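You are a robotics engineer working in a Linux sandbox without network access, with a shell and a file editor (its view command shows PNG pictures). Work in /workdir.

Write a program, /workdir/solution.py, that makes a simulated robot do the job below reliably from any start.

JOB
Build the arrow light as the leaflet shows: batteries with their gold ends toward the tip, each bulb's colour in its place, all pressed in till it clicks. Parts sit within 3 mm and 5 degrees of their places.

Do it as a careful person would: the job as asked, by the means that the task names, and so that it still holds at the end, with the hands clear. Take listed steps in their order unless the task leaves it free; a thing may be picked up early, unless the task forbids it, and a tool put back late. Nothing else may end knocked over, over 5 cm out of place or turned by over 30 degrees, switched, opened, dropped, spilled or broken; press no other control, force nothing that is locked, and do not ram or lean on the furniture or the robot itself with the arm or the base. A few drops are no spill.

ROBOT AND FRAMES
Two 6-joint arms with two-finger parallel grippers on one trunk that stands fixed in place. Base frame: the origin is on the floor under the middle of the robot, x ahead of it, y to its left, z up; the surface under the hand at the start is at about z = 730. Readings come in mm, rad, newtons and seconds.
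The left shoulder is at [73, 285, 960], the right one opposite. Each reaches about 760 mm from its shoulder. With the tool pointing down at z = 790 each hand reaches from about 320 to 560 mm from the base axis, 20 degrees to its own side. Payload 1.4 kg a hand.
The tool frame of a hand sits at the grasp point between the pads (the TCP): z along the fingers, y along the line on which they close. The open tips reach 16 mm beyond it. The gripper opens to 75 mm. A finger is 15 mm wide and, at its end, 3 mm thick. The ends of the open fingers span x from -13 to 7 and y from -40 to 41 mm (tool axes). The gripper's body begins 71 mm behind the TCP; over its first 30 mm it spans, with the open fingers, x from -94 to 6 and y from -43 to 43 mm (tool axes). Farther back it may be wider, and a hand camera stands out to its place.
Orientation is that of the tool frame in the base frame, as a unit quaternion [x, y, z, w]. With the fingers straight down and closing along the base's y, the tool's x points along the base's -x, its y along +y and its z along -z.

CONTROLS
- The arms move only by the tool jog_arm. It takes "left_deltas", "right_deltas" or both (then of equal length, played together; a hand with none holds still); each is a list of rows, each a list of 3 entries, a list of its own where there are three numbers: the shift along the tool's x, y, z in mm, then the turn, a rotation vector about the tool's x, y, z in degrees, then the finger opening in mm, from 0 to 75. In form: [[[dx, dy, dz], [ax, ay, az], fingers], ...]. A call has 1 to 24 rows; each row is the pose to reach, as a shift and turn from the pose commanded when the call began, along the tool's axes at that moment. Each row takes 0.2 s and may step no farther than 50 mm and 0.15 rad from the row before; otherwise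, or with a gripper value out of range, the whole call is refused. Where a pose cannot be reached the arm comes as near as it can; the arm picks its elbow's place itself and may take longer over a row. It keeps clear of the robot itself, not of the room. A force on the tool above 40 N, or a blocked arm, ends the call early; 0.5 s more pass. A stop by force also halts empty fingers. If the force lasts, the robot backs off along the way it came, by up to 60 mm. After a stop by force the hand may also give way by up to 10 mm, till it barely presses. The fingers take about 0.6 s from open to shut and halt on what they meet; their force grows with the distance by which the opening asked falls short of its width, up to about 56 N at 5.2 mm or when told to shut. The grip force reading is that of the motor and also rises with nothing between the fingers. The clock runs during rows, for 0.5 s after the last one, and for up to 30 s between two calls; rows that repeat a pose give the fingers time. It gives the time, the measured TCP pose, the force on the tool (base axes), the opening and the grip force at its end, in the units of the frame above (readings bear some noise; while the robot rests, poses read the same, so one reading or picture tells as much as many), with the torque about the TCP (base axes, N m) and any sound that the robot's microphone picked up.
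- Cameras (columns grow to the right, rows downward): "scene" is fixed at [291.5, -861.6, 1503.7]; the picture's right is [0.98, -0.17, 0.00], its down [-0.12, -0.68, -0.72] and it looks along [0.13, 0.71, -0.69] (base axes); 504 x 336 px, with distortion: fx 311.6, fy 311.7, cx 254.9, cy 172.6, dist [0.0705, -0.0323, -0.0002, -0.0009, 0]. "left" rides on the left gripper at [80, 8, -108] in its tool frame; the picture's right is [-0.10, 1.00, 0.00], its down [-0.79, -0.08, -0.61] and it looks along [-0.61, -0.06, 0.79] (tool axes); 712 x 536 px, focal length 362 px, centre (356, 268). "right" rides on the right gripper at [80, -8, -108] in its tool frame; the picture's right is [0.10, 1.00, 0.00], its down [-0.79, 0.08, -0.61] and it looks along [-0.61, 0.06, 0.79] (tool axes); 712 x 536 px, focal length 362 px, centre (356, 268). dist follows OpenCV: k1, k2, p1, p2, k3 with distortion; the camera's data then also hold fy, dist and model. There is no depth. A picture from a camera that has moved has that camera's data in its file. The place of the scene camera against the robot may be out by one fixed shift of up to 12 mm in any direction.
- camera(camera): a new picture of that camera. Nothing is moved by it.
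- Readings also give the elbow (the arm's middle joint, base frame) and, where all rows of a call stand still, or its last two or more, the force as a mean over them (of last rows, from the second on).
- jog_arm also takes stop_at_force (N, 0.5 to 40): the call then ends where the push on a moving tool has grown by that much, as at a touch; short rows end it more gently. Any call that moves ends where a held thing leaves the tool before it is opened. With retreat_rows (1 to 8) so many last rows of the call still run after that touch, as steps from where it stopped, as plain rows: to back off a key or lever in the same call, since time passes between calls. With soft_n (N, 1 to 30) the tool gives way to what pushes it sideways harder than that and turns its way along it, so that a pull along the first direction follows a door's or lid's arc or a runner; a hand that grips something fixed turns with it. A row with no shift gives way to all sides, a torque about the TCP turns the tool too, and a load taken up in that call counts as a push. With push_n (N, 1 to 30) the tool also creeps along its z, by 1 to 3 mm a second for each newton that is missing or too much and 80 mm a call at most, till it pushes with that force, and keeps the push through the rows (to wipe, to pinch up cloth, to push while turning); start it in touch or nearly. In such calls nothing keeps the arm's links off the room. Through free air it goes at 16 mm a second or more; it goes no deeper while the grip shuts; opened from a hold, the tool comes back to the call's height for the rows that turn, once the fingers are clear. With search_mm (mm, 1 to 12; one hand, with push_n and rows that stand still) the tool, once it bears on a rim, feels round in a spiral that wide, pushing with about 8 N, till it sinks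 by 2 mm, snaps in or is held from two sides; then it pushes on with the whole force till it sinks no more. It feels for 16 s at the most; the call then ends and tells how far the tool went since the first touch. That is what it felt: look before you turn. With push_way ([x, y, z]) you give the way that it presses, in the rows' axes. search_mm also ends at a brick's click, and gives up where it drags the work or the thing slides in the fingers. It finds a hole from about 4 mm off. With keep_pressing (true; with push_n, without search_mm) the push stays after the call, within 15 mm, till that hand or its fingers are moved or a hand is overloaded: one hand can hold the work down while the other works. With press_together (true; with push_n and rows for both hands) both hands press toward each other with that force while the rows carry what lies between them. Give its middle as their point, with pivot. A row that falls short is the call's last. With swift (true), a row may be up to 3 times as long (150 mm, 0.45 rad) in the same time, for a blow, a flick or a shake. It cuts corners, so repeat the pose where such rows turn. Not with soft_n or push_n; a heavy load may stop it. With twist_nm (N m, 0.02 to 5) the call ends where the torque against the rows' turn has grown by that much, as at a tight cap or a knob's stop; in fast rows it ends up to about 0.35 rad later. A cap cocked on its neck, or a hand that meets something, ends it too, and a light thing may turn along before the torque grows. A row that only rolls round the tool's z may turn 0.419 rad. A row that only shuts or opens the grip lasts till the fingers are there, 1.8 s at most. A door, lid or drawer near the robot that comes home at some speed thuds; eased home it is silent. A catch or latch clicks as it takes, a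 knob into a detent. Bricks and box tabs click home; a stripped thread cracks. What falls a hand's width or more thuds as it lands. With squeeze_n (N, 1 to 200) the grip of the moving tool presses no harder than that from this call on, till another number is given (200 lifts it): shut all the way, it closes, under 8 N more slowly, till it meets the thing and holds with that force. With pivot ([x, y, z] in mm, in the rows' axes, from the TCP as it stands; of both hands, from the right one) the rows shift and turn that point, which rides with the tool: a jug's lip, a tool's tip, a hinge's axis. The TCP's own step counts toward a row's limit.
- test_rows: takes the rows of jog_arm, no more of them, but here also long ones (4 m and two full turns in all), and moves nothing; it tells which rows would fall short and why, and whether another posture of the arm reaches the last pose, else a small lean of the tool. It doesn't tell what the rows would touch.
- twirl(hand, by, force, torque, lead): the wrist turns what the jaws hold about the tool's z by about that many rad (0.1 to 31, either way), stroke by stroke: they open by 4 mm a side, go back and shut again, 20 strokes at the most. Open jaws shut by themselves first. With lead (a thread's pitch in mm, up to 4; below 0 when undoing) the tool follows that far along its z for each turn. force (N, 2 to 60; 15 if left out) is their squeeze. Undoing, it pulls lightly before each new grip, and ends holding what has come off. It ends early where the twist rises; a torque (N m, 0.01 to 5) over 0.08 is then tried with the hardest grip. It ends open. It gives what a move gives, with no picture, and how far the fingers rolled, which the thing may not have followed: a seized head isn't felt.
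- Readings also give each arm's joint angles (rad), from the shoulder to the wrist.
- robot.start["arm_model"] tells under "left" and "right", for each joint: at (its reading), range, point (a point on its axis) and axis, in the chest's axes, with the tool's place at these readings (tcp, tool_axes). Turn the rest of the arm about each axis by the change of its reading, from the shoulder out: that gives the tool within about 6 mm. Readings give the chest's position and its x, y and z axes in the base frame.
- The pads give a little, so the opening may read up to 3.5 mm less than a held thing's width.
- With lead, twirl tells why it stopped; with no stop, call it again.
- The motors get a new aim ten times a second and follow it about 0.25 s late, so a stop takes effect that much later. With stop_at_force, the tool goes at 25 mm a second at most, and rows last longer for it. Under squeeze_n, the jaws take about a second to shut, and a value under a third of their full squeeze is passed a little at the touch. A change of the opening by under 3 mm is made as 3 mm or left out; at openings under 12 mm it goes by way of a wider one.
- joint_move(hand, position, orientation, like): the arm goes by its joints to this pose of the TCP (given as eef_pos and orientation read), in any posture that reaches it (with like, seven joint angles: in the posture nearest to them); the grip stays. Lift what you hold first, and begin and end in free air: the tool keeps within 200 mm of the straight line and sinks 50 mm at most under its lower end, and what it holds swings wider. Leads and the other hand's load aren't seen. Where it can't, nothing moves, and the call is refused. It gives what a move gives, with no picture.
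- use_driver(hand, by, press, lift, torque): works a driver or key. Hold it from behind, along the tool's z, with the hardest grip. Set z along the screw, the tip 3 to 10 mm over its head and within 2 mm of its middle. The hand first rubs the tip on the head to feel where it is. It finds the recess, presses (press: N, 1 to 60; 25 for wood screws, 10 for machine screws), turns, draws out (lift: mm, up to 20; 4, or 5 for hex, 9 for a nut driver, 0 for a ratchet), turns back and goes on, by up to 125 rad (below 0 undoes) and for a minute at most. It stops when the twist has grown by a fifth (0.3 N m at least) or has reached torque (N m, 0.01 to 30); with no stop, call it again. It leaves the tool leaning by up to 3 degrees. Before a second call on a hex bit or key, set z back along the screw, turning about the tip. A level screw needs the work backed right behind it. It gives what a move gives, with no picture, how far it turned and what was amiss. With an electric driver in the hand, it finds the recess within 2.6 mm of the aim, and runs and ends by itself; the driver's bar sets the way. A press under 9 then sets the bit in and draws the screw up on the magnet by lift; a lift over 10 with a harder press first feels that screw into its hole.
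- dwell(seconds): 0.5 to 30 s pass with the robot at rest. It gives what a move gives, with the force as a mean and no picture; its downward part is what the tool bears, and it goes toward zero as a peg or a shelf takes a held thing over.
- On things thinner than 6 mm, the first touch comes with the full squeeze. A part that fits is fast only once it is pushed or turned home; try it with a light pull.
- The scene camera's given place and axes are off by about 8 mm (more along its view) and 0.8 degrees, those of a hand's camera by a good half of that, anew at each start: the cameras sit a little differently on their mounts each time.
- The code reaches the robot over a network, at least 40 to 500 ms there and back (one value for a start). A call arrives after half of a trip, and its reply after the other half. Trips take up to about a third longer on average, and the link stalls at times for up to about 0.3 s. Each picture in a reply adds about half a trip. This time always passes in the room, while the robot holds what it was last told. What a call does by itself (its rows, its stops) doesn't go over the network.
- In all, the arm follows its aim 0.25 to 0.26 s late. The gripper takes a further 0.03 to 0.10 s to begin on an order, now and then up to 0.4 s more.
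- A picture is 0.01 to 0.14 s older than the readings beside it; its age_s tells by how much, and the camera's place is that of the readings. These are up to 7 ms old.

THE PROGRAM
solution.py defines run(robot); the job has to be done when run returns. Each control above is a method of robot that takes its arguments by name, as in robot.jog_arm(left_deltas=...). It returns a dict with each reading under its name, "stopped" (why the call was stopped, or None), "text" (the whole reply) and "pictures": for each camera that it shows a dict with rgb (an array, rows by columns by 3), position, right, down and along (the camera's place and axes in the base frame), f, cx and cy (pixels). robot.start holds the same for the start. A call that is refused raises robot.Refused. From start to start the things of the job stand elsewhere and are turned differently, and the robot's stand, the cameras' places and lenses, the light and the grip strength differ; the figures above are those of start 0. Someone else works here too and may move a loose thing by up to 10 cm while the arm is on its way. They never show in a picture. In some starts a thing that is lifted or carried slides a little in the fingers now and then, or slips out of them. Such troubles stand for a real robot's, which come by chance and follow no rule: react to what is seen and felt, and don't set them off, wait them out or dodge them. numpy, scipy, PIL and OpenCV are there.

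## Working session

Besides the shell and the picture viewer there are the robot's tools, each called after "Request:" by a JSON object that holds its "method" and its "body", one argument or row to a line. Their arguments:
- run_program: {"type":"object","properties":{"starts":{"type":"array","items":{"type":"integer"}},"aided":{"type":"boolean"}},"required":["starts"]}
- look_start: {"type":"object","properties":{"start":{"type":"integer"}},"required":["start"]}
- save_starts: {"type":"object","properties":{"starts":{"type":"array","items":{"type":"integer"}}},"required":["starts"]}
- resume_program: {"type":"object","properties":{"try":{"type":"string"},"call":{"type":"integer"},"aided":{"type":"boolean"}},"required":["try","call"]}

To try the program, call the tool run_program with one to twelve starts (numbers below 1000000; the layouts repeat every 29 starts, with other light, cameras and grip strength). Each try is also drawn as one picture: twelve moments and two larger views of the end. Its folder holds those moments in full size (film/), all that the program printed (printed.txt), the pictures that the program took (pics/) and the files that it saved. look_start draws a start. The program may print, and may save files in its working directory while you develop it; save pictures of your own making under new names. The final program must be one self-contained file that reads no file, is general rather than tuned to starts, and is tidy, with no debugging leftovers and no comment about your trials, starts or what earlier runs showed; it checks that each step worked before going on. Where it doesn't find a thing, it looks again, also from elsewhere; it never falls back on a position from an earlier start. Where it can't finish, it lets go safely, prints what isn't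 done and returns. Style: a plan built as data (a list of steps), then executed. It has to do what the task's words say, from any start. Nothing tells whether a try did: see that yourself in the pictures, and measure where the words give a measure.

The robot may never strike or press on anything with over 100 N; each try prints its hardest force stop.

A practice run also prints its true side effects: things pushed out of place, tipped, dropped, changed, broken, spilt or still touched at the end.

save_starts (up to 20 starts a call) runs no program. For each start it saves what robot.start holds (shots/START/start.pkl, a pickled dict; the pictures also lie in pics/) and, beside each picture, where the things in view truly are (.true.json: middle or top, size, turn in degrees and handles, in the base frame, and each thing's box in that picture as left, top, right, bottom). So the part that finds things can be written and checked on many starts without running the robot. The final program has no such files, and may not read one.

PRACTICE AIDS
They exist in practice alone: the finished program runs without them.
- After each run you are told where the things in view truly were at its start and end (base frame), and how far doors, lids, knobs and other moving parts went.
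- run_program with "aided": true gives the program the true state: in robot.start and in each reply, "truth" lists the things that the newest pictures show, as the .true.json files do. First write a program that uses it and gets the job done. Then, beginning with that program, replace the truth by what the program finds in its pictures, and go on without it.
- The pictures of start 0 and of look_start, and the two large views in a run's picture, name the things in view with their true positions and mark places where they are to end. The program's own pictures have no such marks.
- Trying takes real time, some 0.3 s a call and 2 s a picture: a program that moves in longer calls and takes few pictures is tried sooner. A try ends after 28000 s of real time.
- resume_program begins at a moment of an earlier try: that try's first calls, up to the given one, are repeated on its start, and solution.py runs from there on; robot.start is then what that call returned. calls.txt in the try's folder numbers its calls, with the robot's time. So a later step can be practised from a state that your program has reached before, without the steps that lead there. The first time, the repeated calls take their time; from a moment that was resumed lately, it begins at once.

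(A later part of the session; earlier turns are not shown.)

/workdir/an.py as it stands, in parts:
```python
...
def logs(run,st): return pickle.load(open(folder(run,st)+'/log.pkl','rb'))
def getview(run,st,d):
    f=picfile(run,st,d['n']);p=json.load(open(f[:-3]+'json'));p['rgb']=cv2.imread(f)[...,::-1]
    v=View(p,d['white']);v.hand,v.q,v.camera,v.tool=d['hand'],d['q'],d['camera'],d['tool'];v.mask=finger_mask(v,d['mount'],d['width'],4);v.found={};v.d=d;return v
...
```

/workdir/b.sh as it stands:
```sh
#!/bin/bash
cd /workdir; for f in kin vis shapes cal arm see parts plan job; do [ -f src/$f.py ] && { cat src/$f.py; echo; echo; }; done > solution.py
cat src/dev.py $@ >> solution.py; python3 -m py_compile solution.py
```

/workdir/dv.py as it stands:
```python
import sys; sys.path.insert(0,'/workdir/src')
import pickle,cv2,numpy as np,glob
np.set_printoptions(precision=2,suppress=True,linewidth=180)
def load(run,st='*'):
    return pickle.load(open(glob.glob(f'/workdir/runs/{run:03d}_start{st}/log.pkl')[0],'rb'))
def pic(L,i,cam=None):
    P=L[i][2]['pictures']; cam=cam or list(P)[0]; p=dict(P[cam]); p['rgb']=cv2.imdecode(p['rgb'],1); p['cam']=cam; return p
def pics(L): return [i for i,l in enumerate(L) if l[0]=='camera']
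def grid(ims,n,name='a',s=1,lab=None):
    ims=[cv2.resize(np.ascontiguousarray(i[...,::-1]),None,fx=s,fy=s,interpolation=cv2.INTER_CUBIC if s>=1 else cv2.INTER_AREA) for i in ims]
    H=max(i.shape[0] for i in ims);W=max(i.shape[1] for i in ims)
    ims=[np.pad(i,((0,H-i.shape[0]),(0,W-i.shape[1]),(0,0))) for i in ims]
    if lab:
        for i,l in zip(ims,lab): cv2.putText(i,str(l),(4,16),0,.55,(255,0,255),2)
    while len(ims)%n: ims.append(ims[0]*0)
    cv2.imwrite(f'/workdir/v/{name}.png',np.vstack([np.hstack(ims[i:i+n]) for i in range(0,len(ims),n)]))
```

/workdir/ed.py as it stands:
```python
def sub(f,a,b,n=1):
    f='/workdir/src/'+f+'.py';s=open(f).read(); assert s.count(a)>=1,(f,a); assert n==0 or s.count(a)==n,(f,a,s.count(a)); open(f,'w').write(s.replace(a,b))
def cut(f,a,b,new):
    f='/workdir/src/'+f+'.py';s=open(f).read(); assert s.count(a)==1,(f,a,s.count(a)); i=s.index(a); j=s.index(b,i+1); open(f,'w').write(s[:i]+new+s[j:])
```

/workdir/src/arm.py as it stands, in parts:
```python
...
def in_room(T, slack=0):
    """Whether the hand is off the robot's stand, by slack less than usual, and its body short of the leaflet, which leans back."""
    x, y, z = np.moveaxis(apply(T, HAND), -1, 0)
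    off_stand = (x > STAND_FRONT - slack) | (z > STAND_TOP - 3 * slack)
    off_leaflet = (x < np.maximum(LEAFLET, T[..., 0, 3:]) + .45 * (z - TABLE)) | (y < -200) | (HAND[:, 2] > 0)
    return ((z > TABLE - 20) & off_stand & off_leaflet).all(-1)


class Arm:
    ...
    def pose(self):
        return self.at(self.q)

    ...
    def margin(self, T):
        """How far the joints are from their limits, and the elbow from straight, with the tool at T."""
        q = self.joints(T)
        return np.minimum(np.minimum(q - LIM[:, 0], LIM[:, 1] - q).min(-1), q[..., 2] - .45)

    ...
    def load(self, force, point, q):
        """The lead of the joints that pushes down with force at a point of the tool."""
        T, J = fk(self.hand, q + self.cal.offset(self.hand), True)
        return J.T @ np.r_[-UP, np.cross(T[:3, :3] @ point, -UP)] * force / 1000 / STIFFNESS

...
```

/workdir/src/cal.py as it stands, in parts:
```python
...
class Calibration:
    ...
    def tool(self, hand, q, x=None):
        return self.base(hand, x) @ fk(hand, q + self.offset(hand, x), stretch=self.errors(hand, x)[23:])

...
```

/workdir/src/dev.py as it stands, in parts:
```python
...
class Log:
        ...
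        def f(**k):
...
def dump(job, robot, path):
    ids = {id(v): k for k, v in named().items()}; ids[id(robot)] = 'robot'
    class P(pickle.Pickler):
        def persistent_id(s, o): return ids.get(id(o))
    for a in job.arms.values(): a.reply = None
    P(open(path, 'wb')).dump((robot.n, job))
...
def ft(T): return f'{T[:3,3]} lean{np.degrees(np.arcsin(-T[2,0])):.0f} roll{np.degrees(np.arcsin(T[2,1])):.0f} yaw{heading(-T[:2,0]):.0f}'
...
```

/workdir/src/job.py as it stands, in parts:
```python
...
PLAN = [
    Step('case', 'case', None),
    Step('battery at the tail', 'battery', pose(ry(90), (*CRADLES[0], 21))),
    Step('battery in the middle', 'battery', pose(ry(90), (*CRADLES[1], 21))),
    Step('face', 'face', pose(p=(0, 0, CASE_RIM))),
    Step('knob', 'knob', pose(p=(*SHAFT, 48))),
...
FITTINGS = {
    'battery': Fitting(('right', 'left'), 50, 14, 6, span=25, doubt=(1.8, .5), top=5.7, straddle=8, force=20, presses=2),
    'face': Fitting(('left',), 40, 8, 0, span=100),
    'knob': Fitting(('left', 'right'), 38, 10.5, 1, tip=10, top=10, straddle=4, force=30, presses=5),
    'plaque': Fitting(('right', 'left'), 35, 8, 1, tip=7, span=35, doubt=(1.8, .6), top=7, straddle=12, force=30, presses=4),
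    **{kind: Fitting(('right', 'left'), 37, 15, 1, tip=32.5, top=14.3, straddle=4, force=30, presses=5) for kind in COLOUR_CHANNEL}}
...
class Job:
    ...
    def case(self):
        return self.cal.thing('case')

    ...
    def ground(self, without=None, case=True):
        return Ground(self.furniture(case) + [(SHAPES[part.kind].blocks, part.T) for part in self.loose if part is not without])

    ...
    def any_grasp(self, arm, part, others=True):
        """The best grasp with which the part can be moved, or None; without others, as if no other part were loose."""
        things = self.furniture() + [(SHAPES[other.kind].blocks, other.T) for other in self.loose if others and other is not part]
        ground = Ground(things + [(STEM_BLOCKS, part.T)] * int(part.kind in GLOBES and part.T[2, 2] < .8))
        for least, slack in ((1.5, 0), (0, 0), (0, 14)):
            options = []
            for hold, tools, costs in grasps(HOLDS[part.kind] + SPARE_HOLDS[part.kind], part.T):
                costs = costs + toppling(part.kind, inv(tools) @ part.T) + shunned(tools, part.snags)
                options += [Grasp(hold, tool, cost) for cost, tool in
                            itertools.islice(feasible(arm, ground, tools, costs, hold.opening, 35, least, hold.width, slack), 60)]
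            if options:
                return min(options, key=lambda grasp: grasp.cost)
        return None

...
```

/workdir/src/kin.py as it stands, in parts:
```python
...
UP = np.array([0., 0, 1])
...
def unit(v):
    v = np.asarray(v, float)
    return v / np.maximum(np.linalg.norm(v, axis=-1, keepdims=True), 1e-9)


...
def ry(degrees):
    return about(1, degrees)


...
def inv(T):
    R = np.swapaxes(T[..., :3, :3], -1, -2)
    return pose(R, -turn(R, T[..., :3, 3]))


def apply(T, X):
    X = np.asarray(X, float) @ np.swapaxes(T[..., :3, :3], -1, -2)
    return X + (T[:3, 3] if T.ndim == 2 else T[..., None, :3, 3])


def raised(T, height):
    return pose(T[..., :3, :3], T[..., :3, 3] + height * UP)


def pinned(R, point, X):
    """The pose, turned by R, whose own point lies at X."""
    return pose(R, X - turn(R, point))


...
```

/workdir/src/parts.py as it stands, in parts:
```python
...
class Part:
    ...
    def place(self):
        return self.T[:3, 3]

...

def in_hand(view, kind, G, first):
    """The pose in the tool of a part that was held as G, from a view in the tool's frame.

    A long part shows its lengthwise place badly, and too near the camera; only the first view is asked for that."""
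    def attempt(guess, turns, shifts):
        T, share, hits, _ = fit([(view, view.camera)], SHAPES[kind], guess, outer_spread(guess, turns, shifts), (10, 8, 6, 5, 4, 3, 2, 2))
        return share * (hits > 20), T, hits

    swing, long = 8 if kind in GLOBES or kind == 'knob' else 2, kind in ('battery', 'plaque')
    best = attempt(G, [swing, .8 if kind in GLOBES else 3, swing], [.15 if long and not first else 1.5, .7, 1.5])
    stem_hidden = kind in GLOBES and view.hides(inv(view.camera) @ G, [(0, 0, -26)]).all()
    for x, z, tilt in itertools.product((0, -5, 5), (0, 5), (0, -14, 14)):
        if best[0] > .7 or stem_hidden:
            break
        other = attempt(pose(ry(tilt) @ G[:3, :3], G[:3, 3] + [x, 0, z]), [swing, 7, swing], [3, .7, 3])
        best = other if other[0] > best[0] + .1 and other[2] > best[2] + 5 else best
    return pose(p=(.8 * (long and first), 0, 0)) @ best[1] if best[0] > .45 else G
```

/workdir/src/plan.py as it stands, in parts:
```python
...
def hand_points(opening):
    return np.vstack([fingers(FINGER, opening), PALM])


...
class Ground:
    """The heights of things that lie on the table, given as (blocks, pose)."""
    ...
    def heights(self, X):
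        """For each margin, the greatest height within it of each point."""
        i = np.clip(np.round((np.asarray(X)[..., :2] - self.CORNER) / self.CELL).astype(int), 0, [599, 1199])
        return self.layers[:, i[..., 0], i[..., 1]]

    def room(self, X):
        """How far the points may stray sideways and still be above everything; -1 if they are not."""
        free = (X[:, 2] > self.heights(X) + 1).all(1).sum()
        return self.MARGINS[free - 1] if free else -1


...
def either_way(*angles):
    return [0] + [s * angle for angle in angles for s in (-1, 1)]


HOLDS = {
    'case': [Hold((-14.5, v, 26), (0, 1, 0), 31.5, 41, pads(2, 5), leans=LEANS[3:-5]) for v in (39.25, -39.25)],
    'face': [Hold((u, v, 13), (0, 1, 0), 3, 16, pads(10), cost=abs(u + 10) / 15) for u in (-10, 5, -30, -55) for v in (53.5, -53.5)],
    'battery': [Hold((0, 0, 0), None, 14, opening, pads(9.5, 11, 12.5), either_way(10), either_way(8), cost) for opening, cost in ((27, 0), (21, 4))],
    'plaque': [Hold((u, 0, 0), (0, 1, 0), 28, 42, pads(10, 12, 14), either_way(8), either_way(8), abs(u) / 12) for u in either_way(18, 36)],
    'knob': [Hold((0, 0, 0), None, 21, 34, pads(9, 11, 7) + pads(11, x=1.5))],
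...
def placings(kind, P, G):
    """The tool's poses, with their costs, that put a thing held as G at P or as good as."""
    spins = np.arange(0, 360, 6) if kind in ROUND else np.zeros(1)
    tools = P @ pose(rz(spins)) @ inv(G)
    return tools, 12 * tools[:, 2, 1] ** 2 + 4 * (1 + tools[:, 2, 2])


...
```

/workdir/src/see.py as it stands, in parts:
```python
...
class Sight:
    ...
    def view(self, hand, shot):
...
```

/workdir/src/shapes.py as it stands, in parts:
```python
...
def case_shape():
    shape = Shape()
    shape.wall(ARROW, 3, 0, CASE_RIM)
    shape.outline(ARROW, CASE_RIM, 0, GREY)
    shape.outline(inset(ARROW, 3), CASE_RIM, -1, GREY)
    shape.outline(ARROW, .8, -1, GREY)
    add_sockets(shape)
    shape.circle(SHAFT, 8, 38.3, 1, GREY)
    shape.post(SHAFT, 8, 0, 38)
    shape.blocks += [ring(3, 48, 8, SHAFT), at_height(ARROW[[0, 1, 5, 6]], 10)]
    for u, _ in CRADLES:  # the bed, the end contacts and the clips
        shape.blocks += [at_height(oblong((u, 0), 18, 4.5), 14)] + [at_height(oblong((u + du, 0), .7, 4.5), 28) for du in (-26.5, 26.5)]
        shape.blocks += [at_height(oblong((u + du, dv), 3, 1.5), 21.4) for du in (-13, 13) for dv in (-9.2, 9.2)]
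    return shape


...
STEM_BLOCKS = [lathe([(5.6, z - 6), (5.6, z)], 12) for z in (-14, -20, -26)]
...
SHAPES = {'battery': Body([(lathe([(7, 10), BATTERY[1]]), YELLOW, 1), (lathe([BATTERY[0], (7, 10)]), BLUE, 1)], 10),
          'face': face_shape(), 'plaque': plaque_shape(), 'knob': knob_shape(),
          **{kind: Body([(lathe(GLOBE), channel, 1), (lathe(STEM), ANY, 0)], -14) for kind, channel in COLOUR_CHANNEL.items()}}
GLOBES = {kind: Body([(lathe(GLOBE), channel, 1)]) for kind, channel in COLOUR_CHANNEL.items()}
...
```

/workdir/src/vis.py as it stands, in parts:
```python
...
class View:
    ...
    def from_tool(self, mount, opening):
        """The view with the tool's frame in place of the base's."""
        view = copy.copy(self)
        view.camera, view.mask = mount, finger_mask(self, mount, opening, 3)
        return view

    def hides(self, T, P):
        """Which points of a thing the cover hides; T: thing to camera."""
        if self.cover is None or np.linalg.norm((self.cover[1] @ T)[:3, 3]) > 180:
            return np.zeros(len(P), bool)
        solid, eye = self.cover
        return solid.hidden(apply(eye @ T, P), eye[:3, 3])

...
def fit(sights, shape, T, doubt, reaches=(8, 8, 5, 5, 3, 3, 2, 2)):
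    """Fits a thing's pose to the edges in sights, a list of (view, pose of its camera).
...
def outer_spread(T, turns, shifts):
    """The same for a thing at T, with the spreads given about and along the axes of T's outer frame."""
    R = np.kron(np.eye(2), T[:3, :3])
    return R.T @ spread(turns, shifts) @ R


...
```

View /workdir/v/a.png

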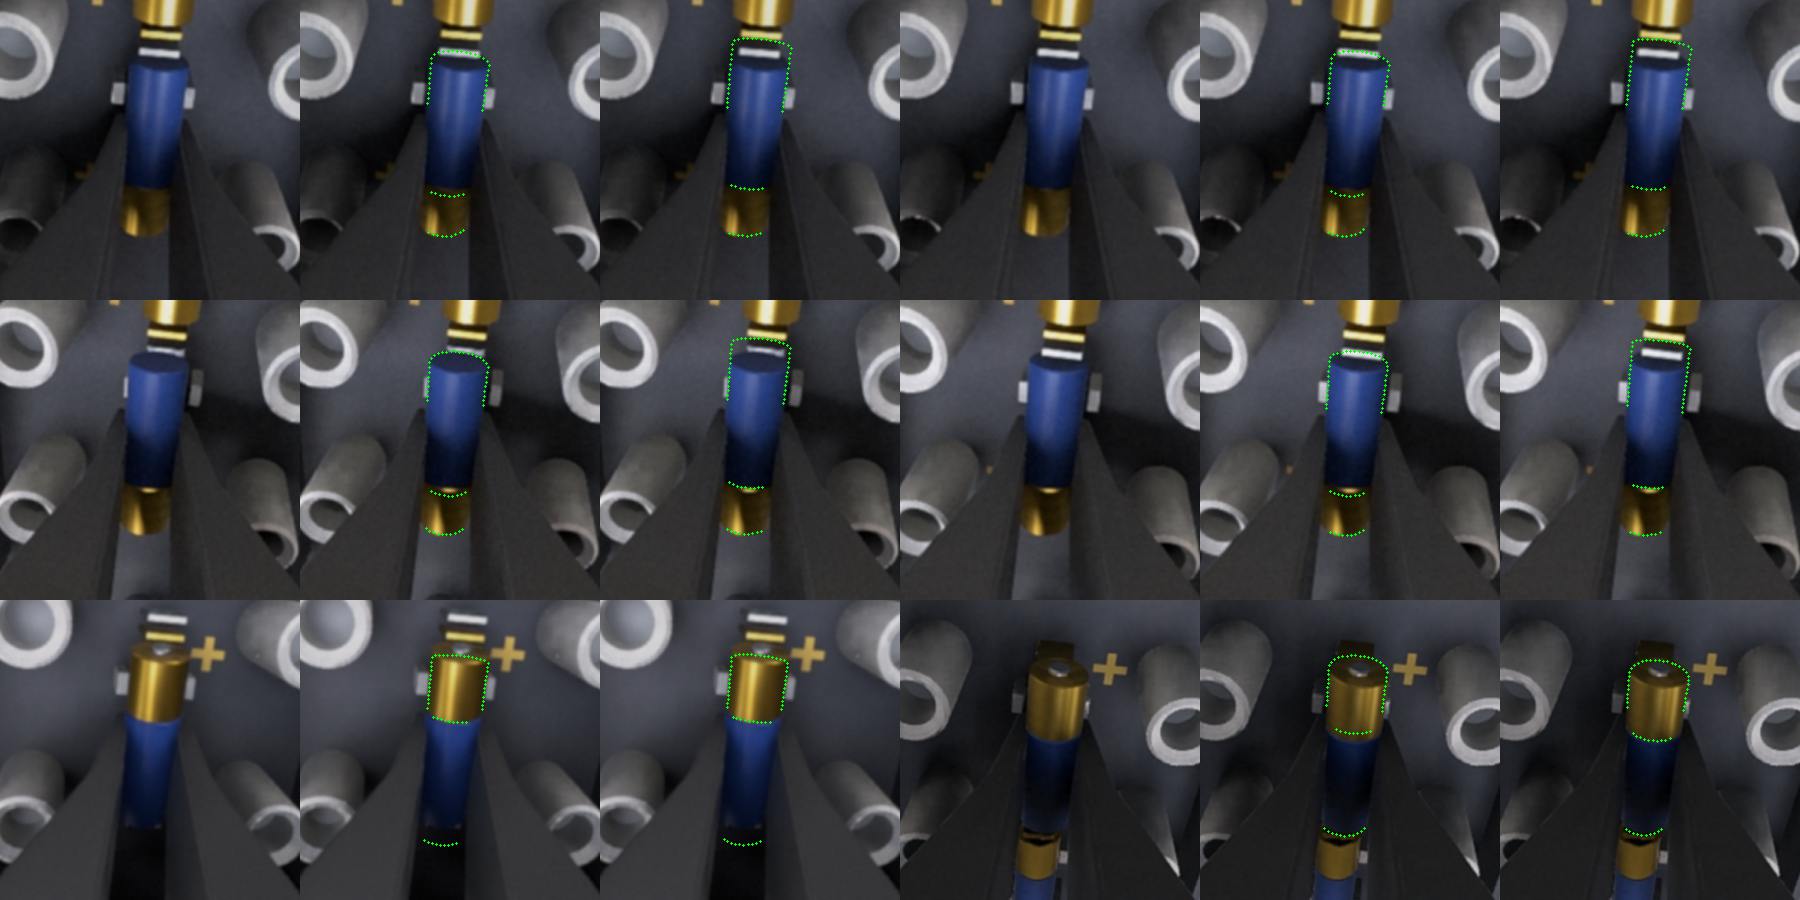

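```bash
cd /workdir; sed -n 95,309p src/vis.py; python3 - <<'E'
import pickle
log,views=pickle.load(open('/workdir/runs/038_start67/log.pkl','rb'))
for d in views:
    if d['n'] in(162,): print([t for t in d['truth'] if 'batt' in t['name']])
E
```

```text
            z = self.height * ((eye[:2] - a) @ inward[:2] > 0)
            shape.line((*a, z), (*b, z), inward, GREY, 8.)
        return shape.samples(view, T)


GREY, TEAL, RED, YELLOW, BLUE, ANY = range(6)
TABLE_COLOUR = np.array([163., 167, 181])
COLOURS = {  # ranges of hue, saturation and value
    'red': (340, 375, .5, 1, 40, 999), 'yellow': (42, 68, .43, 1, 50, 999), 'blue': (195, 222, .45, 1, 40, 999),
    'navy': (222, 245, .33, 1, 25, 999), 'gold': (25, 48, .64, 1, 40, 999), 'teal': (150, 197, .2, 1, 25, 999),
    'pink': (335, 375, .2, 1, 60, 999), 'wood': (20, 48, .13, .6, 90, 999), 'dark': (0, 360, 0, .5, 0, 85), 'dim': (0, 360, 0, .5, 0, 122),
    'white': (0, 360, 0, .06, 140, 999), 'table': (200, 260, .045, .22, 100, 999)}


class View:
    """One picture, balanced so that the table has its usual colour.

    cover is a shape that may hide other things, with the camera's pose in its frame."""

    def __init__(self, picture, white):
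        self.f, self.centre = picture['f'], np.array([picture['cx'], picture['cy']]) - .5
        self.mask = np.ones(picture['rgb'].shape[:2], bool)
        self.im = cv2.GaussianBlur(picture['rgb'].astype(np.float32), (0, 0), .7) * np.float32(TABLE_COLOUR / white)
        self.camera, self.tool, self.classes, self.cover = np.eye(4), np.eye(4), None, None

    def colour(self, name):
        """Where the picture shows that colour."""
        if self.classes is None:
            h, s, v = cv2.cvtColor(self.im, cv2.COLOR_RGB2HSV).transpose(2, 0, 1)
            self.classes = {name: ((h - h0) % 360 <= h1 - h0) & (s >= s0) & (s <= s1) & (v >= v0) & (v <= v1)
                            for name, (h0, h1, s0, s1, v0, v1) in COLOURS.items()}
        return self.classes[name] & self.mask

    def without(self, things):
        """The view with those things, given as (blocks, pose), left out."""
        covered, rest = np.zeros(self.mask.shape, np.uint8), copy.copy(self)
        for X in (apply(inv(self.camera) @ T, block) for blocks, T in things for block in blocks):
            if X[:, 2].min() > 20:
                cv2.fillConvexPoly(covered, cv2.convexHull(np.round(np.clip(self.pixels(X), -2000, 2000)).astype(np.int32)), 1)
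        rest.mask = self.mask & (cv2.dilate(covered, np.ones((7, 7), np.uint8)) == 0)
        return rest

    def from_tool(self, mount, opening):
        """The view with the tool's frame in place of the base's."""
        view = copy.copy(self)
        view.camera, view.mask = mount, finger_mask(self, mount, opening, 3)
        return view

    def hides(self, T, P):
        """Which points of a thing the cover hides; T: thing to camera."""
        if self.cover is None or np.linalg.norm((self.cover[1] @ T)[:3, 3]) > 180:
            return np.zeros(len(P), bool)
        solid, eye = self.cover
        return solid.hidden(apply(eye @ T, P), eye[:3, 3])

    def samples(self, shape, T):
        found = shape.samples(self, T)
        shown = ~self.hides(T, found[0])
        return tuple(column[shown] for column in found)

    def distance(self, X):
        return np.linalg.norm(X - self.camera[:3, 3])

    def sees(self, X):
        """The pixels of points of the base frame."""
        return self.pixels(apply(inv(self.camera), X))

    def on_level(self, px, z):
        """Where the pixels' rays meet the level z."""
        way = self.rays(px) @ self.camera[:3, :3].T
        return self.camera[:3, 3] + way * (z - self.camera[2, 3]) / np.minimum(way[..., 2:], -1e-3)

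    def pixels(self, X):
        return X[..., :2] / np.maximum(X[..., 2:], 1.) * self.f + self.centre

    def rays(self, px):
        px = np.asarray(px, float)
        return np.concatenate([(px - self.centre) / self.f, np.ones(px.shape[:-1] + (1,))], -1)

    def free(self, px):
        h, w = self.mask.shape
        i = np.round(np.clip(px, -1, 9999)).astype(int)
        ok = (i[:, 0] > 3) & (i[:, 1] > 3) & (i[:, 0] < w - 4) & (i[:, 1] < h - 4)
        ok[ok] = self.mask[i[ok, 1], i[ok, 0]]
        return ok

    def edges(self, px, normal, signed, channel, reach):
        """Offsets (pixels along the normals) and strengths of the best edges near px."""
        s = np.arange(-reach - 1, reach + 1.01, .5)
        tangent = np.c_[-normal[:, 1], normal[:, 0]]
        strip = 0
        for k in (-1., 0., 1.):
            at = ((px + k * tangent)[:, None] + s[None, :, None] * normal[:, None]).astype(np.float32)
            strip = strip + cv2.remap(self.im, at[..., 0], at[..., 1], cv2.INTER_LINEAR, borderMode=cv2.BORDER_REPLICATE) / 3
        slope = strip[:, 2:] - strip[:, :-2]
        mix = np.array([[.33, .34, .33], [-1, .7, .3], [1, -.6, -.4], [.4, .6, -1], [-.8, -.2, 1], [0, 0, 0]])
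        g = np.einsum('nsc,nc->ns', slope, mix[channel])
        g = np.where(signed[:, None], g, np.abs(g))
        g = np.where((channel == ANY)[:, None], np.linalg.norm(slope, axis=2) / 1.5, g)
        mid, s = g[:, 1:-1], s[2:-2]
        peak = (mid >= g[:, :-2]) & (mid > g[:, 2:]) & (mid > 2.5)
        score = np.where(peak, np.minimum(np.abs(mid), 40) ** .5 * np.exp(-.5 * (s / (.8 * reach)) ** 2), 0)
        k, i = score.argmax(1), np.arange(len(px))
        a, b, c = g[i, k], g[i, k + 1], g[i, k + 2]
        return s[k] + .25 * (a - c) / np.minimum(a - 2 * b + c, -1e-6), np.where(score[i, k] > 0, b, 0)


def edge_equations(view, shape, T, reach):
    """Normal equations for nudging T (thing to camera) onto the picture's edges, and each sample's hit."""
    P, normal, signed, channel = view.samples(shape, T)
    if len(P) < 4:
        return np.zeros((6, 6)), np.zeros(6), np.zeros(0, bool)
    X = apply(T, P)
    off, strength = view.edges(view.pixels(X), normal, signed, channel, reach)
    grad = np.c_[normal, -(normal * X[:, :2]).sum(1) / X[:, 2]] * (view.f / X[:, 2:]) @ T[:3, :3]
    J = np.c_[np.cross(P, grad), grad]
    w = np.minimum(strength / 12, 1) / (1 + (off / (.3 * reach)) ** 2) ** 2
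    return (J.T * w) @ J, (J.T * w) @ off, (strength > 0) & (np.abs(off) < 1.2)


def fit(sights, shape, T, doubt, reaches=(8, 8, 5, 5, 3, 3, 2, 2)):
    """Fits a thing's pose to the edges in sights, a list of (view, pose of its camera).

    doubt is the inverse covariance of the first guess T. Gives the pose, the share and the number of
    samples that lie on edges, and what the pictures alone say as an inverse covariance."""
    first = T
    for reach in reaches:
        parts = [edge_equations(view, shape, inv(C) @ T, reach) for view, C in sights]
        H, g = sum(p[0] for p in parts), sum(p[1] for p in parts)
        T = nudge(T, np.linalg.solve(H + doubt, 1.3 * g + doubt @ gap(T, first)))
    hits = np.concatenate([p[2] for p in parts])
    return T, hits.mean() if len(hits) else 0., int(hits.sum()), H


def spread(turn, shift):
    """Inverse covariance from the spreads of the turn (degrees) and of the shift (mm)."""
    return np.diag(np.r_[np.radians(turn) * np.ones(3), shift * np.ones(3)] ** -2.)


def outer_spread(T, turns, shifts):
    """The same for a thing at T, with the spreads given about and along the axes of T's outer frame."""
    R = np.kron(np.eye(2), T[:3, :3])
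    return R.T @ spread(turns, shifts) @ R


def lathe(profile, n=32):
    return np.vstack([ring(r, z, n) for r, z in profile])


class Body:
    """A thing that is seen by its silhouette: one or two convex parts as (points, channel, sign).

    sign tells whether the channel is higher (1) or lower (-1) inside; the second part lies below
    the level z = split and the first above it."""

    def __init__(self, parts, split=0., edges=None):
        self.parts, self.split, self.edges = parts, split, edges
        self.blocks = [part[0] for part in parts]

    def hulls(self, view, T):
        out = []
        for P, _, _ in self.parts:
            px = view.pixels(apply(T, P))
            order = cv2.convexHull(px.astype(np.float32), returnPoints=False)[:, 0]
            out.append((P[order], px[order]))
        return out

    def samples(self, view, T):
        hulls, out = self.hulls(view, T), []
        front = int(inv(T)[2, 3] < self.split)
        for k, ((P, px), (_, channel, sign)) in enumerate(zip(hulls, self.parts)):
            step = np.roll(px, -1, 0) - px
            lengths = np.maximum(np.linalg.norm(step, axis=1), 1e-9)
            ends = np.cumsum(lengths)
            s = np.linspace(0, ends[-1], int(np.clip(ends[-1] / 3, 12, 120)), endpoint=False)
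            i = np.minimum(np.searchsorted(ends, s), len(P) - 1)
            Q = P[i] + (1 - (ends[i] - s) / lengths[i])[:, None] * (np.roll(P, -1, 0)[i] - P[i])
            at, inward = view.pixels(apply(T, Q)), unit(np.c_[-step[i, 1], step[i, 0]])
            ok, channels, signs = view.free(at), np.full(len(Q), channel), np.full(len(Q), sign)
            if len(hulls) > 1:
                depth = depth_inside(hulls[1 - k][1], at)
                over = (depth > 1.5) & (k == front)
                ok &= over | (depth < -1.5)
                channels[over], signs[over] = (channel, sign) if k == 0 else (self.parts[0][1], -self.parts[0][2])
            out.append((Q[ok], (inward * np.where(signs < 0, -1, 1)[:, None])[ok], signs[ok] != 0, channels[ok]))
        if self.edges is not None:
            out.append(self.edges.samples(view, T))
        return tuple(np.concatenate(column) for column in zip(*out))

    def patch(self, view, T):
        """Where the picture should show each part."""
        image = np.zeros(view.mask.shape, np.uint8)
        layers = list(enumerate(self.hulls(view, T), 1))
        for k, (_, px) in layers[::1 if inv(T)[2, 3] < self.split else -1]:
            cv2.fillConvexPoly(image, np.round(np.clip(px, -2000, 2000) * 8).astype(np.int32), k, shift=3)
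        return image


def evidence(sights, shape, T, reach=2):
    """For each visible edge sample, how well an edge in the picture bears it out (0 to 1), and its point."""
    found = []
    for view, C in sights:
        P, normal, signed, channel = view.samples(shape, inv(C) @ T)
        if len(P):
            off, strength = view.edges(view.pixels(apply(inv(C) @ T, P)), normal, signed, channel, reach)
            found.append(np.c_[np.minimum(strength / 14, 1) * np.exp(-(off / reach) ** 2), P])
    found = np.vstack(found) if found else np.zeros((0, 4))
    return found[:, 0], found[:, 1:]


def depth_inside(hull, px):
    """How far the pixels are inside a convex polygon (below zero outside)."""
    step = unit(np.roll(hull, -1, 0) - hull)
    inward = np.c_[-step[:, 1], step[:, 0]]
    return (px @ inward.T - (hull * inward).sum(1)).min(1)
[{'name': 'blue and gold battery', 'centre': [295.0, 50.0, 752.0], 'size': [50.0, 14.0, 14.0], 'yaw': -36.0, 'tilt': 5, 'foot_top_z': [745.0, 760.0]}, {'name': 'blue and gold battery', 'centre': [342.0, 16.0, 757.0], 'size': [50.0, 14.0, 14.0], 'yaw': -36.0, 'tilt': 2, 'foot_top_z': [749.0, 765.0]}]
```

```bash
cd /workdir; cat > t64.py <<'E'
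exec(open('an.py').read())
from multiprocessing import Pool
MIX=np.array([[.4,.6,-1],[-.8,-.2,1]])
def hues(view,lo=.14,hi=.4,soft=12,glo=.08,gain=90):
    r,g,b=cv2.GaussianBlur(view.im,(0,0),.6).transpose(2,0,1);c=(b-r)/(b+r+soft)
    v=copy.copy(view);v.im=(np.dstack([np.clip((-c-glo)/(hi-glo),0,1),np.clip((c-lo)/(hi-lo),0,1)])@np.linalg.pinv(MIX).T*gain).astype(np.float32);return v
def ih(view,G,first,sx=.15,bias=.8,fx=True,st=3,sz=1.5,thr=.7,reach=(10,8,6,5,4,3,2,2)):
    def attempt(guess,turns,shifts):
        T,share,hits,_=fit([(view,view.camera)],SHAPES['battery'],guess,outer_spread(guess,turns,shifts),reach)
        return share*(hits>20),T,hits
    best=attempt(G,[2,st,2],[1.5 if first else sx,.7,sz])
    free=fx or first
    for x,z,tilt in itertools.product((0,-5,5) if free else (0,),(0,5),(0,-14,14)):
        if best[0]>thr: break
        other=attempt(pose(ry(tilt)@G[:3,:3],G[:3,3]+[x,0,z]),[2,7,2],[3 if free else sx,.7,3])
        best=other if other[0]>best[0]+.1 and other[2]>best[2]+5 else best
    return (pose(p=(bias*first,0,0))@best[1] if best[0]>.45 else G),best[0]
V=eval(sys.argv[1])
def one(a):
    run,st=a;out=[];G=None;L=logs(run,st)[1];cv2.setNumThreads(1)
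    for i,d in enumerate(L):
        if not d['held'] or d['held'][0]!='battery': G=None; continue
        first=G is None
        if first: G={n:d['held'][1] for n in V};cnt=0
        if not 9<d['width']<18: continue
        v=getview(run,st,d); w=v.from_tool(d['mount'],d['width']); cnt+=1;H={};S={}
        for n,(h,k) in V.items():
            if h is not None and str(h) not in H: H[str(h)]=hues(w,**h)
            G[n],S[n]=ih(w if h is None else H[str(h)],G[n],first,**k)
        if 'case' in d['found'] and d['truth'] and np.linalg.norm((v.tool[:3,3]-d['things']['case'][:3,3])[:2])<140:
            ct=[t for t in d['truth'] if 'light case' in t['name']]; c=[t for t in d['truth'] if 'batt' in t['name']]
            if not ct or not c: continue
            ce=apply(d['things']['case'],(0,0,24))-ct[0]['centre'];row=[]
            for n in V:
                P=v.tool@G[n];X=P[:3,3]; t=min(c,key=lambda t:np.linalg.norm(X-t['centre'])); e=X-t['centre']-ce
                row.append((e@unit(v.tool[:3,0]*[1,1,0]),e[2],abs(np.degrees(np.arcsin(P[2,2])))-t.get('tilt',0),S[n]))
            if np.abs(np.array(row)[:,:2]).max(1).min()<9: out.append((run,st,d['n'],cnt,row))
    return out
if __name__=='__main__':
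    A=[(int(f[5:8]),int(f.split('start')[1])) for f in sorted(glob.glob('runs/03[3468]_start*'))][::int(sys.argv[2])]
    R=sum(Pool(2).map(one,A,1),[]); pickle.dump(R,open('t57.pkl','wb'))
    E=np.array([r[4] for r in R]);np.set_printoptions(precision=2);print(len(E))
    for i,n in enumerate(V): print(f'{n:12s} mean',E[:,i].mean(0),'sd',E[:,i,:3].std(0),'bad',(np.abs(E[:,i,:3]-[E[:,i,0].mean(),0,0])>[1.5,2.5,5]).mean(0))
E
time timeout 580 python3 t64.py "{'now':(None,{}),'nofx':(None,dict(fx=False)),'nofx b0':(None,dict(fx=False,bias=0)),'hue':({},{}),'hue b0':({},dict(bias=0)),'hue nofx b0':({},dict(fx=False,bias=0)),'hue free':({},dict(bias=0,sx=1.5)),'hue .5':({},dict(bias=0,sx=.5))}" 1
```

```text
437
now          mean [  0.29   0.65 -25.07   0.78] sd [ 1.72  1.45 42.49] bad [0.24 0.14 0.59]
nofx         mean [ -0.11   0.43 -25.61   0.77] sd [ 1.05  1.21 42.54] bad [0.14 0.07 0.5 ]
nofx b0      mean [ -0.77  -0.79 -25.4    0.75] sd [ 1.    1.76 42.77] bad [0.13 0.09 0.51]
hue          mean [ -1.51  -2.3  -23.92   0.77] sd [ 1.69  2.67 42.45] bad [0.33 0.36 0.52]
hue b0       mean [ -2.15  -3.21 -23.2    0.77] sd [ 1.95  2.96 42.65] bad [0.35 0.54 0.53]
hue nofx b0  mean [ -1.68  -2.35 -24.7    0.75] sd [ 1.24  1.85 42.51] bad [0.14 0.44 0.48]
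hue free     mean [ -1.94  -2.78 -23.93   0.78] sd [ 1.51  2.44 42.18] bad [0.3  0.51 0.49]
hue .5       mean [ -2.05  -3.04 -23.37   0.77] sd [ 1.86  2.87 42.55] bad [0.32 0.49 0.52]
real	1m56.855s
user	3m14.299s
sys	0m5.145s
```

```bash
cd /workdir; sed -i "s/-t.get('tilt',0),S/-np.degrees(np.arcsin(np.clip((np.ptp(t['foot_top_z'])-14)\/48,0,1))),S/" t64.py; time timeout 580 python3 t64.py "{'now':(None,{}),'nofx':(None,dict(fx=False)),'b.5':(None,dict(fx=False,bias=.5)),'st1.5':(None,dict(fx=False,st=1.5)),'st1 sz.7':(None,dict(fx=False,st=1,sz=.7)),'thr.6':(None,dict(fx=False,thr=.6)),'reach':(None,dict(fx=False,reach=(6,5,4,3,2,2))),'reach st1.5 .6':(None,dict(fx=False,st=1.5,thr=.6,reach=(6,5,4,3,2,2))),'hue':(dict(lo=.15,hi=.7,glo=.05,gain=120),dict(fx=False)),'hue2':(dict(lo=.15,hi=.7,glo=.05,gain=120,soft=40),dict(fx=False))}" 1
```

```text
437
now          mean [ 0.29  0.65 -2.17  0.78] sd [1.72 1.45 4.94] bad [0.24 0.14 0.37]
nofx         mean [-0.11  0.43 -2.71  0.77] sd [1.05 1.21 4.01] bad [0.14 0.07 0.29]
b.5          mean [-0.35  0.02 -2.78  0.76] sd [1.05 1.23 4.08] bad [0.14 0.08 0.31]
st1.5        mean [-0.05  0.48 -2.8   0.77] sd [1.2  1.33 4.19] bad [0.19 0.11 0.31]
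st1 sz.7     mean [-0.09  0.27 -2.55  0.76] sd [1.16 1.32 4.48] bad [0.16 0.1  0.33]
thr.6        mean [-0.2   0.34 -2.59  0.76] sd [1.11 1.14 3.95] bad [0.15 0.04 0.27]
reach        mean [-0.    0.21 -2.04  0.76] sd [1.23 1.34 4.42] bad [0.21 0.09 0.29]
reach st1.5 .6 mean [-0.    0.31 -1.89  0.74] sd [1.35 1.34 4.58] bad [0.23 0.11 0.32]
hue          mean [-0.97 -1.59 -1.38  0.75] sd [1.06 1.78 4.71] bad [0.12 0.3  0.33]
hue2         mean [-1.13 -1.98 -1.04  0.72] sd [1.46 2.02 5.11] bad [0.19 0.39 0.39]
real	1m44.082s
user	3m7.898s
sys	0m4.608s
```

```bash
cd /workdir; cat > e48.py <<'E'
exec(open('ed.py').read())
cut('parts','def in_hand(view','    return pose(p=(.8','''def in_hand(view, kind, G, first):
    """The pose in the tool of a part that was held as G, from a view in the tool's frame.

    A long part shows its lengthwise place badly, and too far from the camera; only the first view is asked for that."""
    def attempt(guess, tilt, shift):
        doubt = outer_spread(guess, [swing, tilt, swing], [.15 if settled else shift, .7, shift])
        T, share, hits, _ = fit([(view, view.camera)], SHAPES[kind], guess, doubt, (10, 8, 6, 5, 4, 3, 2, 2))
        return share * (hits > 20), T, hits

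    long = kind in ('battery', 'plaque')
    swing, settled = 8 if kind in GLOBES or kind == 'knob' else 2, long and not first
    best = attempt(G, .8 if kind in GLOBES else 3, 1.5)
    stem_hidden = kind in GLOBES and view.hides(inv(view.camera) @ G, [(0, 0, -26)]).all()
    for x, z, tilt in itertools.product((0,) if settled else (0, -5, 5), (0, 5), (0, -14, 14)):
        if best[0] > (.6 if settled else .7) or stem_hidden:
            break
        other = attempt(pose(ry(tilt) @ G[:3, :3], G[:3, 3] + [x, 0, z]), 7, 3)
        best = other if other[0] > best[0] + .1 and other[2] > best[2] + 5 else best
''')
E
python3 e48.py; ./b.sh; sed -n '/^def in_hand/,$p' src/parts.py | tail -5; cat > t65.py <<'E'
exec(open('an.py').read())
for st,i,n in eval(sys.argv[1]):
    j=load(38,st,i);L=logs(38,st)[1];k=[d['n'] for d in L].index(n);d=L[k];v=getview(38,st,d);kind,G=d['held'];step=PLAN[i]
    G=in_hand(v.from_tool(d['mount'],d['width']),kind,G,False);j.cal.place('case',d['things']['case']);j.loose=[];arm=j.arms[d['hand']];g=j.ground();f=FITTINGS[kind]
    print(st,n,kind,G[:3,3],G[:3,2].round(2))
    for tilt in either_way(2.5,5):
        G2=pinned(ry(tilt)@G[:3,:3],-f.tip*UP,apply(G,-f.tip*UP));tools,cost=placings(kind,raised(j.case@step.seat,f.rest),G2);pts=hand_points(HOLDS[kind][0].width+7)
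        m=np.minimum(arm.margin(tools),arm.margin(raised(tools,f.hover)));room=np.array([g.room(X) for X in apply(tools,pts)]);ir=in_room(tools)
        b=np.argmax(m*(room>=0)*ir) if len(tools)>1 else 0
        X=apply(tools[b],pts);bad=X[:,2]<=g.heights(X)[0]+1
        print('  ',tilt,(m>.09).sum(),(room>=0).sum(),ir.sum(),((m>.09)&(room>=0)&ir).sum(),ft(tools[b]),'margin',m[b].round(2),'room',room[b],pts[bad][:3].tolist(),apply(inv(j.case),X[bad][:2]).round(1).tolist())
E
python3 t65.py "[(62,1,100),(58,2,122),(59,1,81),(67,2,164)]"; for s in 61 63 64; do grep -B8 -E "FAILED the (blue|red) (cannot|does not line)" runs/038_start$s/trace.txt | grep -v -E 'reach|height' | cut -c1-170; done
```

```text
        if best[0] > (.6 if settled else .7) or stem_hidden:
            break
        other = attempt(pose(ry(tilt) @ G[:3, :3], G[:3, 3] + [x, 0, z]), 7, 3)
        best = other if other[0] > best[0] + .1 and other[2] > best[2] + 5 else best
    return pose(p=(.8 * (long and first), 0, 0)) @ best[1] if best[0] > .45 else G
62 100 battery [-2.62  0.13  9.01] [-0.99  0.   -0.1 ]
   0 21 0 15 0 [ 291.17 -135.41  766.23] lean-6 roll-0 yaw48 margin 0.65 room -1 [[6.3, 10.5, 15.5], [6.3, -10.5, 15.5]] [[-103.0, 10.4, 21.4], [-103.1, -10.6, 21.5]]
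   -2.5 20 0 16 0 [ 291.44 -135.11  766.29] lean-8 roll-0 yaw48 margin 0.6 room -1 [[6.3, 10.5, 15.5], [6.3, -10.5, 15.5]] [[-103.2, 10.4, 21.8], [-103.3, -10.6, 21.9]]
   2.5 21 0 15 0 [ 290.9  -135.7   766.14] lean-3 roll-0 yaw48 margin 0.7 room -1 [[6.3, -10.5, 15.5]] [[-102.8, -10.6, 21.1]]
   -5 19 0 16 0 [ 291.71 -134.81  766.34] lean-11 roll-0 yaw47 margin 0.55 room -1 [[6.3, 10.5, 15.5], [6.3, -10.5, 15.5]] [[-103.5, 10.4, 22.3], [-103.5, -10.6, 22.3]]
   5 23 0 15 0 [ 290.63 -136.    766.05] lean-1 roll-0 yaw48 margin 0.76 room -1 [[6.3, -10.5, 15.5]] [[-102.6, -10.6, 20.7]]
58 122 battery [-1.98  0.09 10.74] [ 0.95 -0.01  0.32]
   0 0 5 25 0 [458.81 -48.05 767.3 ] lean-17 roll-18 yaw6 margin -0.21 room -1.0 [[6.3, 10.5, 15.5], [-24.627272727272732, 18.775, -14.0], [-24.754545454545458, 21.5125, -21.0]] [[-26.2, -9.3, 21.9], [-64.9, -22.7, 36.7]]
   -2.5 0 3 25 0 [459.51 -49.04 767.51] lean-20 roll-12 yaw7 margin -0.2 room -1.0 [[-67.0, 27.55, -35.0]] [[-112.7, -30.5, 40.3]]
   2.5 0 5 25 0 [458.34 -48.14 767.35] lean-15 roll-18 yaw7 margin -0.2 room -1.0 [[6.3, 10.5, 15.5], [-24.627272727272732, 18.775, -14.0]] [[-26.3, -9.2, 21.5], [-64.2, -23.1, 37.9]]
   -5 0 1 25 0 [460.21 -50.04 767.59] lean-23 roll-6 yaw9 margin -0.21 room -1 [[-67.0, 27.55, -35.0]] [[-113.5, -28.6, 40.1]]
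   5 4 5 25 0 [457.88 -48.23 767.39] lean-13 roll-18 yaw8 margin -0.2 room -1.0 [[6.3, 10.5, 15.5], [-24.627272727272732, 18.775, -14.0]] [[-26.4, -9.1, 21.2], [-63.4, -23.5, 39.0]]
59 81 battery [-1.78  0.44  9.17] [0.93 0.   0.36]
   0 15 3 11 0 [304.2   65.77 766.19] lean-21 roll2 yaw132 margin 0.3 room 0 [] []
   -2.5 14 4 10 0 [303.93  66.07 766.11] lean-23 roll2 yaw132 margin 0.27 room 0 [] []
   2.5 15 2 11 0 [304.47  65.47 766.25] lean-18 roll2 yaw132 margin 0.34 room 1.5 [] []
   -5 15 1 10 0 [303.67  66.36 766.01] lean-26 roll2 yaw132 margin 0.23 room -1 [[-40.09090909090909, 10.5, -14.0]] [[-138.1, -10.0, 31.4]]
   5 15 1 12 0 [304.74  65.17 766.29] lean-16 roll2 yaw132 margin 0.37 room 1.5 [] []
67 164 battery [ 3.43 -0.42  6.94] [-0.98 -0.01 -0.2 ]
   0 14 0 25 0 [346.82  16.37 763.12] lean-11 roll0 yaw-36 margin 0.57 room -1 [[-11.0, 10.5, 10.0], [-7.454545454545454, -10.5, 13.0], [-11.0, -10.5, 10.0]] [[-22.1, 11.1, 21.1], [-25.9, -10.0, 18.9]]
   -2.5 14 0 25 0 [347.03  16.21 762.9 ] lean-14 roll0 yaw-36 margin 0.56 room -1 [[-11.0, 10.5, 10.0], [-7.454545454545454, -10.5, 13.0], [-11.0, -10.5, 10.0]] [[-22.3, 11.1, 20.6], [-26.3, -10.0, 18.5]]
   2.5 14 0 25 0 [346.6   16.52 763.32] lean-9 roll0 yaw-36 margin 0.59 room -1 [[-11.0, 10.5, 10.0], [-7.454545454545454, -10.5, 13.0], [-11.0, -10.5, 10.0]] [[-21.8, 11.1, 21.7], [-25.6, -10.0, 19.3]]
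   -5 14 0 25 0 [347.24  16.07 762.68] lean-16 roll0 yaw-36 margin 0.54 room -1 [[-11.0, 10.5, 10.0], [-11.0, -10.5, 10.0]] [[-22.6, 11.1, 20.0], [-22.4, -9.9, 20.0]]
   5 14 0 25 0 [346.37  16.69 763.51] lean-6 roll0 yaw-36 margin 0.6 room -1 [[-11.0, 10.5, 10.0], [-7.454545454545454, -10.5, 13.0], [-11.0, -10.5, 10.0]] [[-21.6, 11.1, 22.3], [-25.3, -10.0, 19.7]]
 732  1333 look r ['case'] (365.5,4.7,-36.7) err[-0.5 -0.3  0. ] dyaw0.3
 732  1333 feel w24.6 [0.4 0.3 7.4] z[-0.7, 0.07, -0.71] x[-0.7, -0.27, 0.66] err[-1.1 -1.3  0.6]
 735  1338 look r ['case'] (365.7,4.6,-36.7) err[-0.3 -0.4  0. ] dyaw0.3
 735  1338 feel w24.6 [0.5 0.1 7.1] z[-0.7, 0.07, -0.71] x[-0.69, -0.29, 0.66] err[-0.  -2.3  0.4]
 738  1342 look r ['case'] (365.6,4.8,-36.7) err[-0.4 -0.2  0. ] dyaw0.3
 738  1342 feel w24.6 [0.5 0.2 7. ] z[-0.7, 0.07, -0.71] x[-0.7, -0.25, 0.67] err[-1.3 -1.7  0.2]
 740  1346 look r ['case'] (365.7,4.6,-36.8) err[-0.3 -0.4  0. ] dyaw0.2
 740  1346 feel w24.6 [0.7 0.1 6.8] z[-0.7, 0.07, -0.71] x[-0.7, -0.26, 0.67] err[ 0.4 -2.5  0.3]
 740  1346 FAILED the blue does not line up ['attempt:2391', 'put_in:2301', 'line_up:2241']
 511   979 feel w24.6 [-3.7  0.2  6.5] z[-0.66, 0.09, -0.74] x[-0.75, -0.06, 0.66] err[ 0.6 -0.4  0.1]
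 511   979 lower [ 300.1 -174.8  792.8] lean41 roll5 yaw107
 512   983 lower h17.3 off[2.9 0.6] F[ 0.8 -2.7  9.4] search False
 513   983 look r ['case'] (349.9,-61.0,47.6) err[ 0.9 -0.   0. ] dyaw-0.4
 513   983 feel w24.6 [-6.2  0.4  9. ] z[-0.82, 0.1, -0.56] x[-0.56, -0.05, 0.82] err[0.  0.8 0.9]
 513   983 miss [ 5.8 -2.5 15.3] turn [-12.6  -6.6   0. ]
 514   987 FAILED the red cannot go in as it is held ['attempt:2391', 'put_in:2301', 'line_up:2227']
 798  1443 look r [] 
 798  1443 close_on right blue [ 280.4 -290.7  740.9] ax[0.44, -0.86, 0.26] flat=True s31 err[-2.5  3.1 -4.4] tool [ 281.3 -292.4  747. ] lean-36 roll0 yaw-63 cost 4.7 ho
 804  1454 close_on width 24.9 G [-6.2  0.   6.6] z[-0.61, 0.0, -0.79] x[-0.79, 0.01, 0.61]
 805  1454 look r [] 
 805  1454 feel w24.9 [-5.1  0.3  4. ] z[-0.81, 0.02, -0.59] x[-0.59, 0.01, 0.81] err[-2.3  2.   1.1]
 805  1454 FAILED the blue cannot go in as it is held ['attempt:2391', 'put_in:2279', 'line_up:2227']
```

```bash
cd /workdir; cat > e49.py <<'E'
exec(open('ed.py').read())
sub('shapes',"3, 1.5), 21.4)","3, 1.5), 20)")
sub('job','''        ground = Ground(things + [(STEM_BLOCKS, part.T)] * int(part.kind in GLOBES and part.T[2, 2] < .8))
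        for least, slack in ((1.5, 0), (0, 0), (0, 14)):
            options = []
''','''        things += [(STEM_BLOCKS, part.T)] * int(part.kind in GLOBES and part.T[2, 2] < .8)
        for least, slack, give in ((1.5, 0, 0), (0, 0, 0), (0, 14, 0), (0, 14, 3)):
            ground, options = Ground([(blocks, raised(T, -give)) for blocks, T in things]), []
''')
E
python3 e49.py; ./b.sh; timeout 580 python3 t55.py "[(1,2),(4,),(5,),(6,9,12)]" 6
```

```text
(1, 2) 1.0 36 time 2.5 4.9 []
(4,) 1.0 18 time 0.1 0.1 []
(5,) 1.0 18 time 0.6 1.0 []
(6, 9, 12) 1.0 54 time 1.3 7.0 []
```

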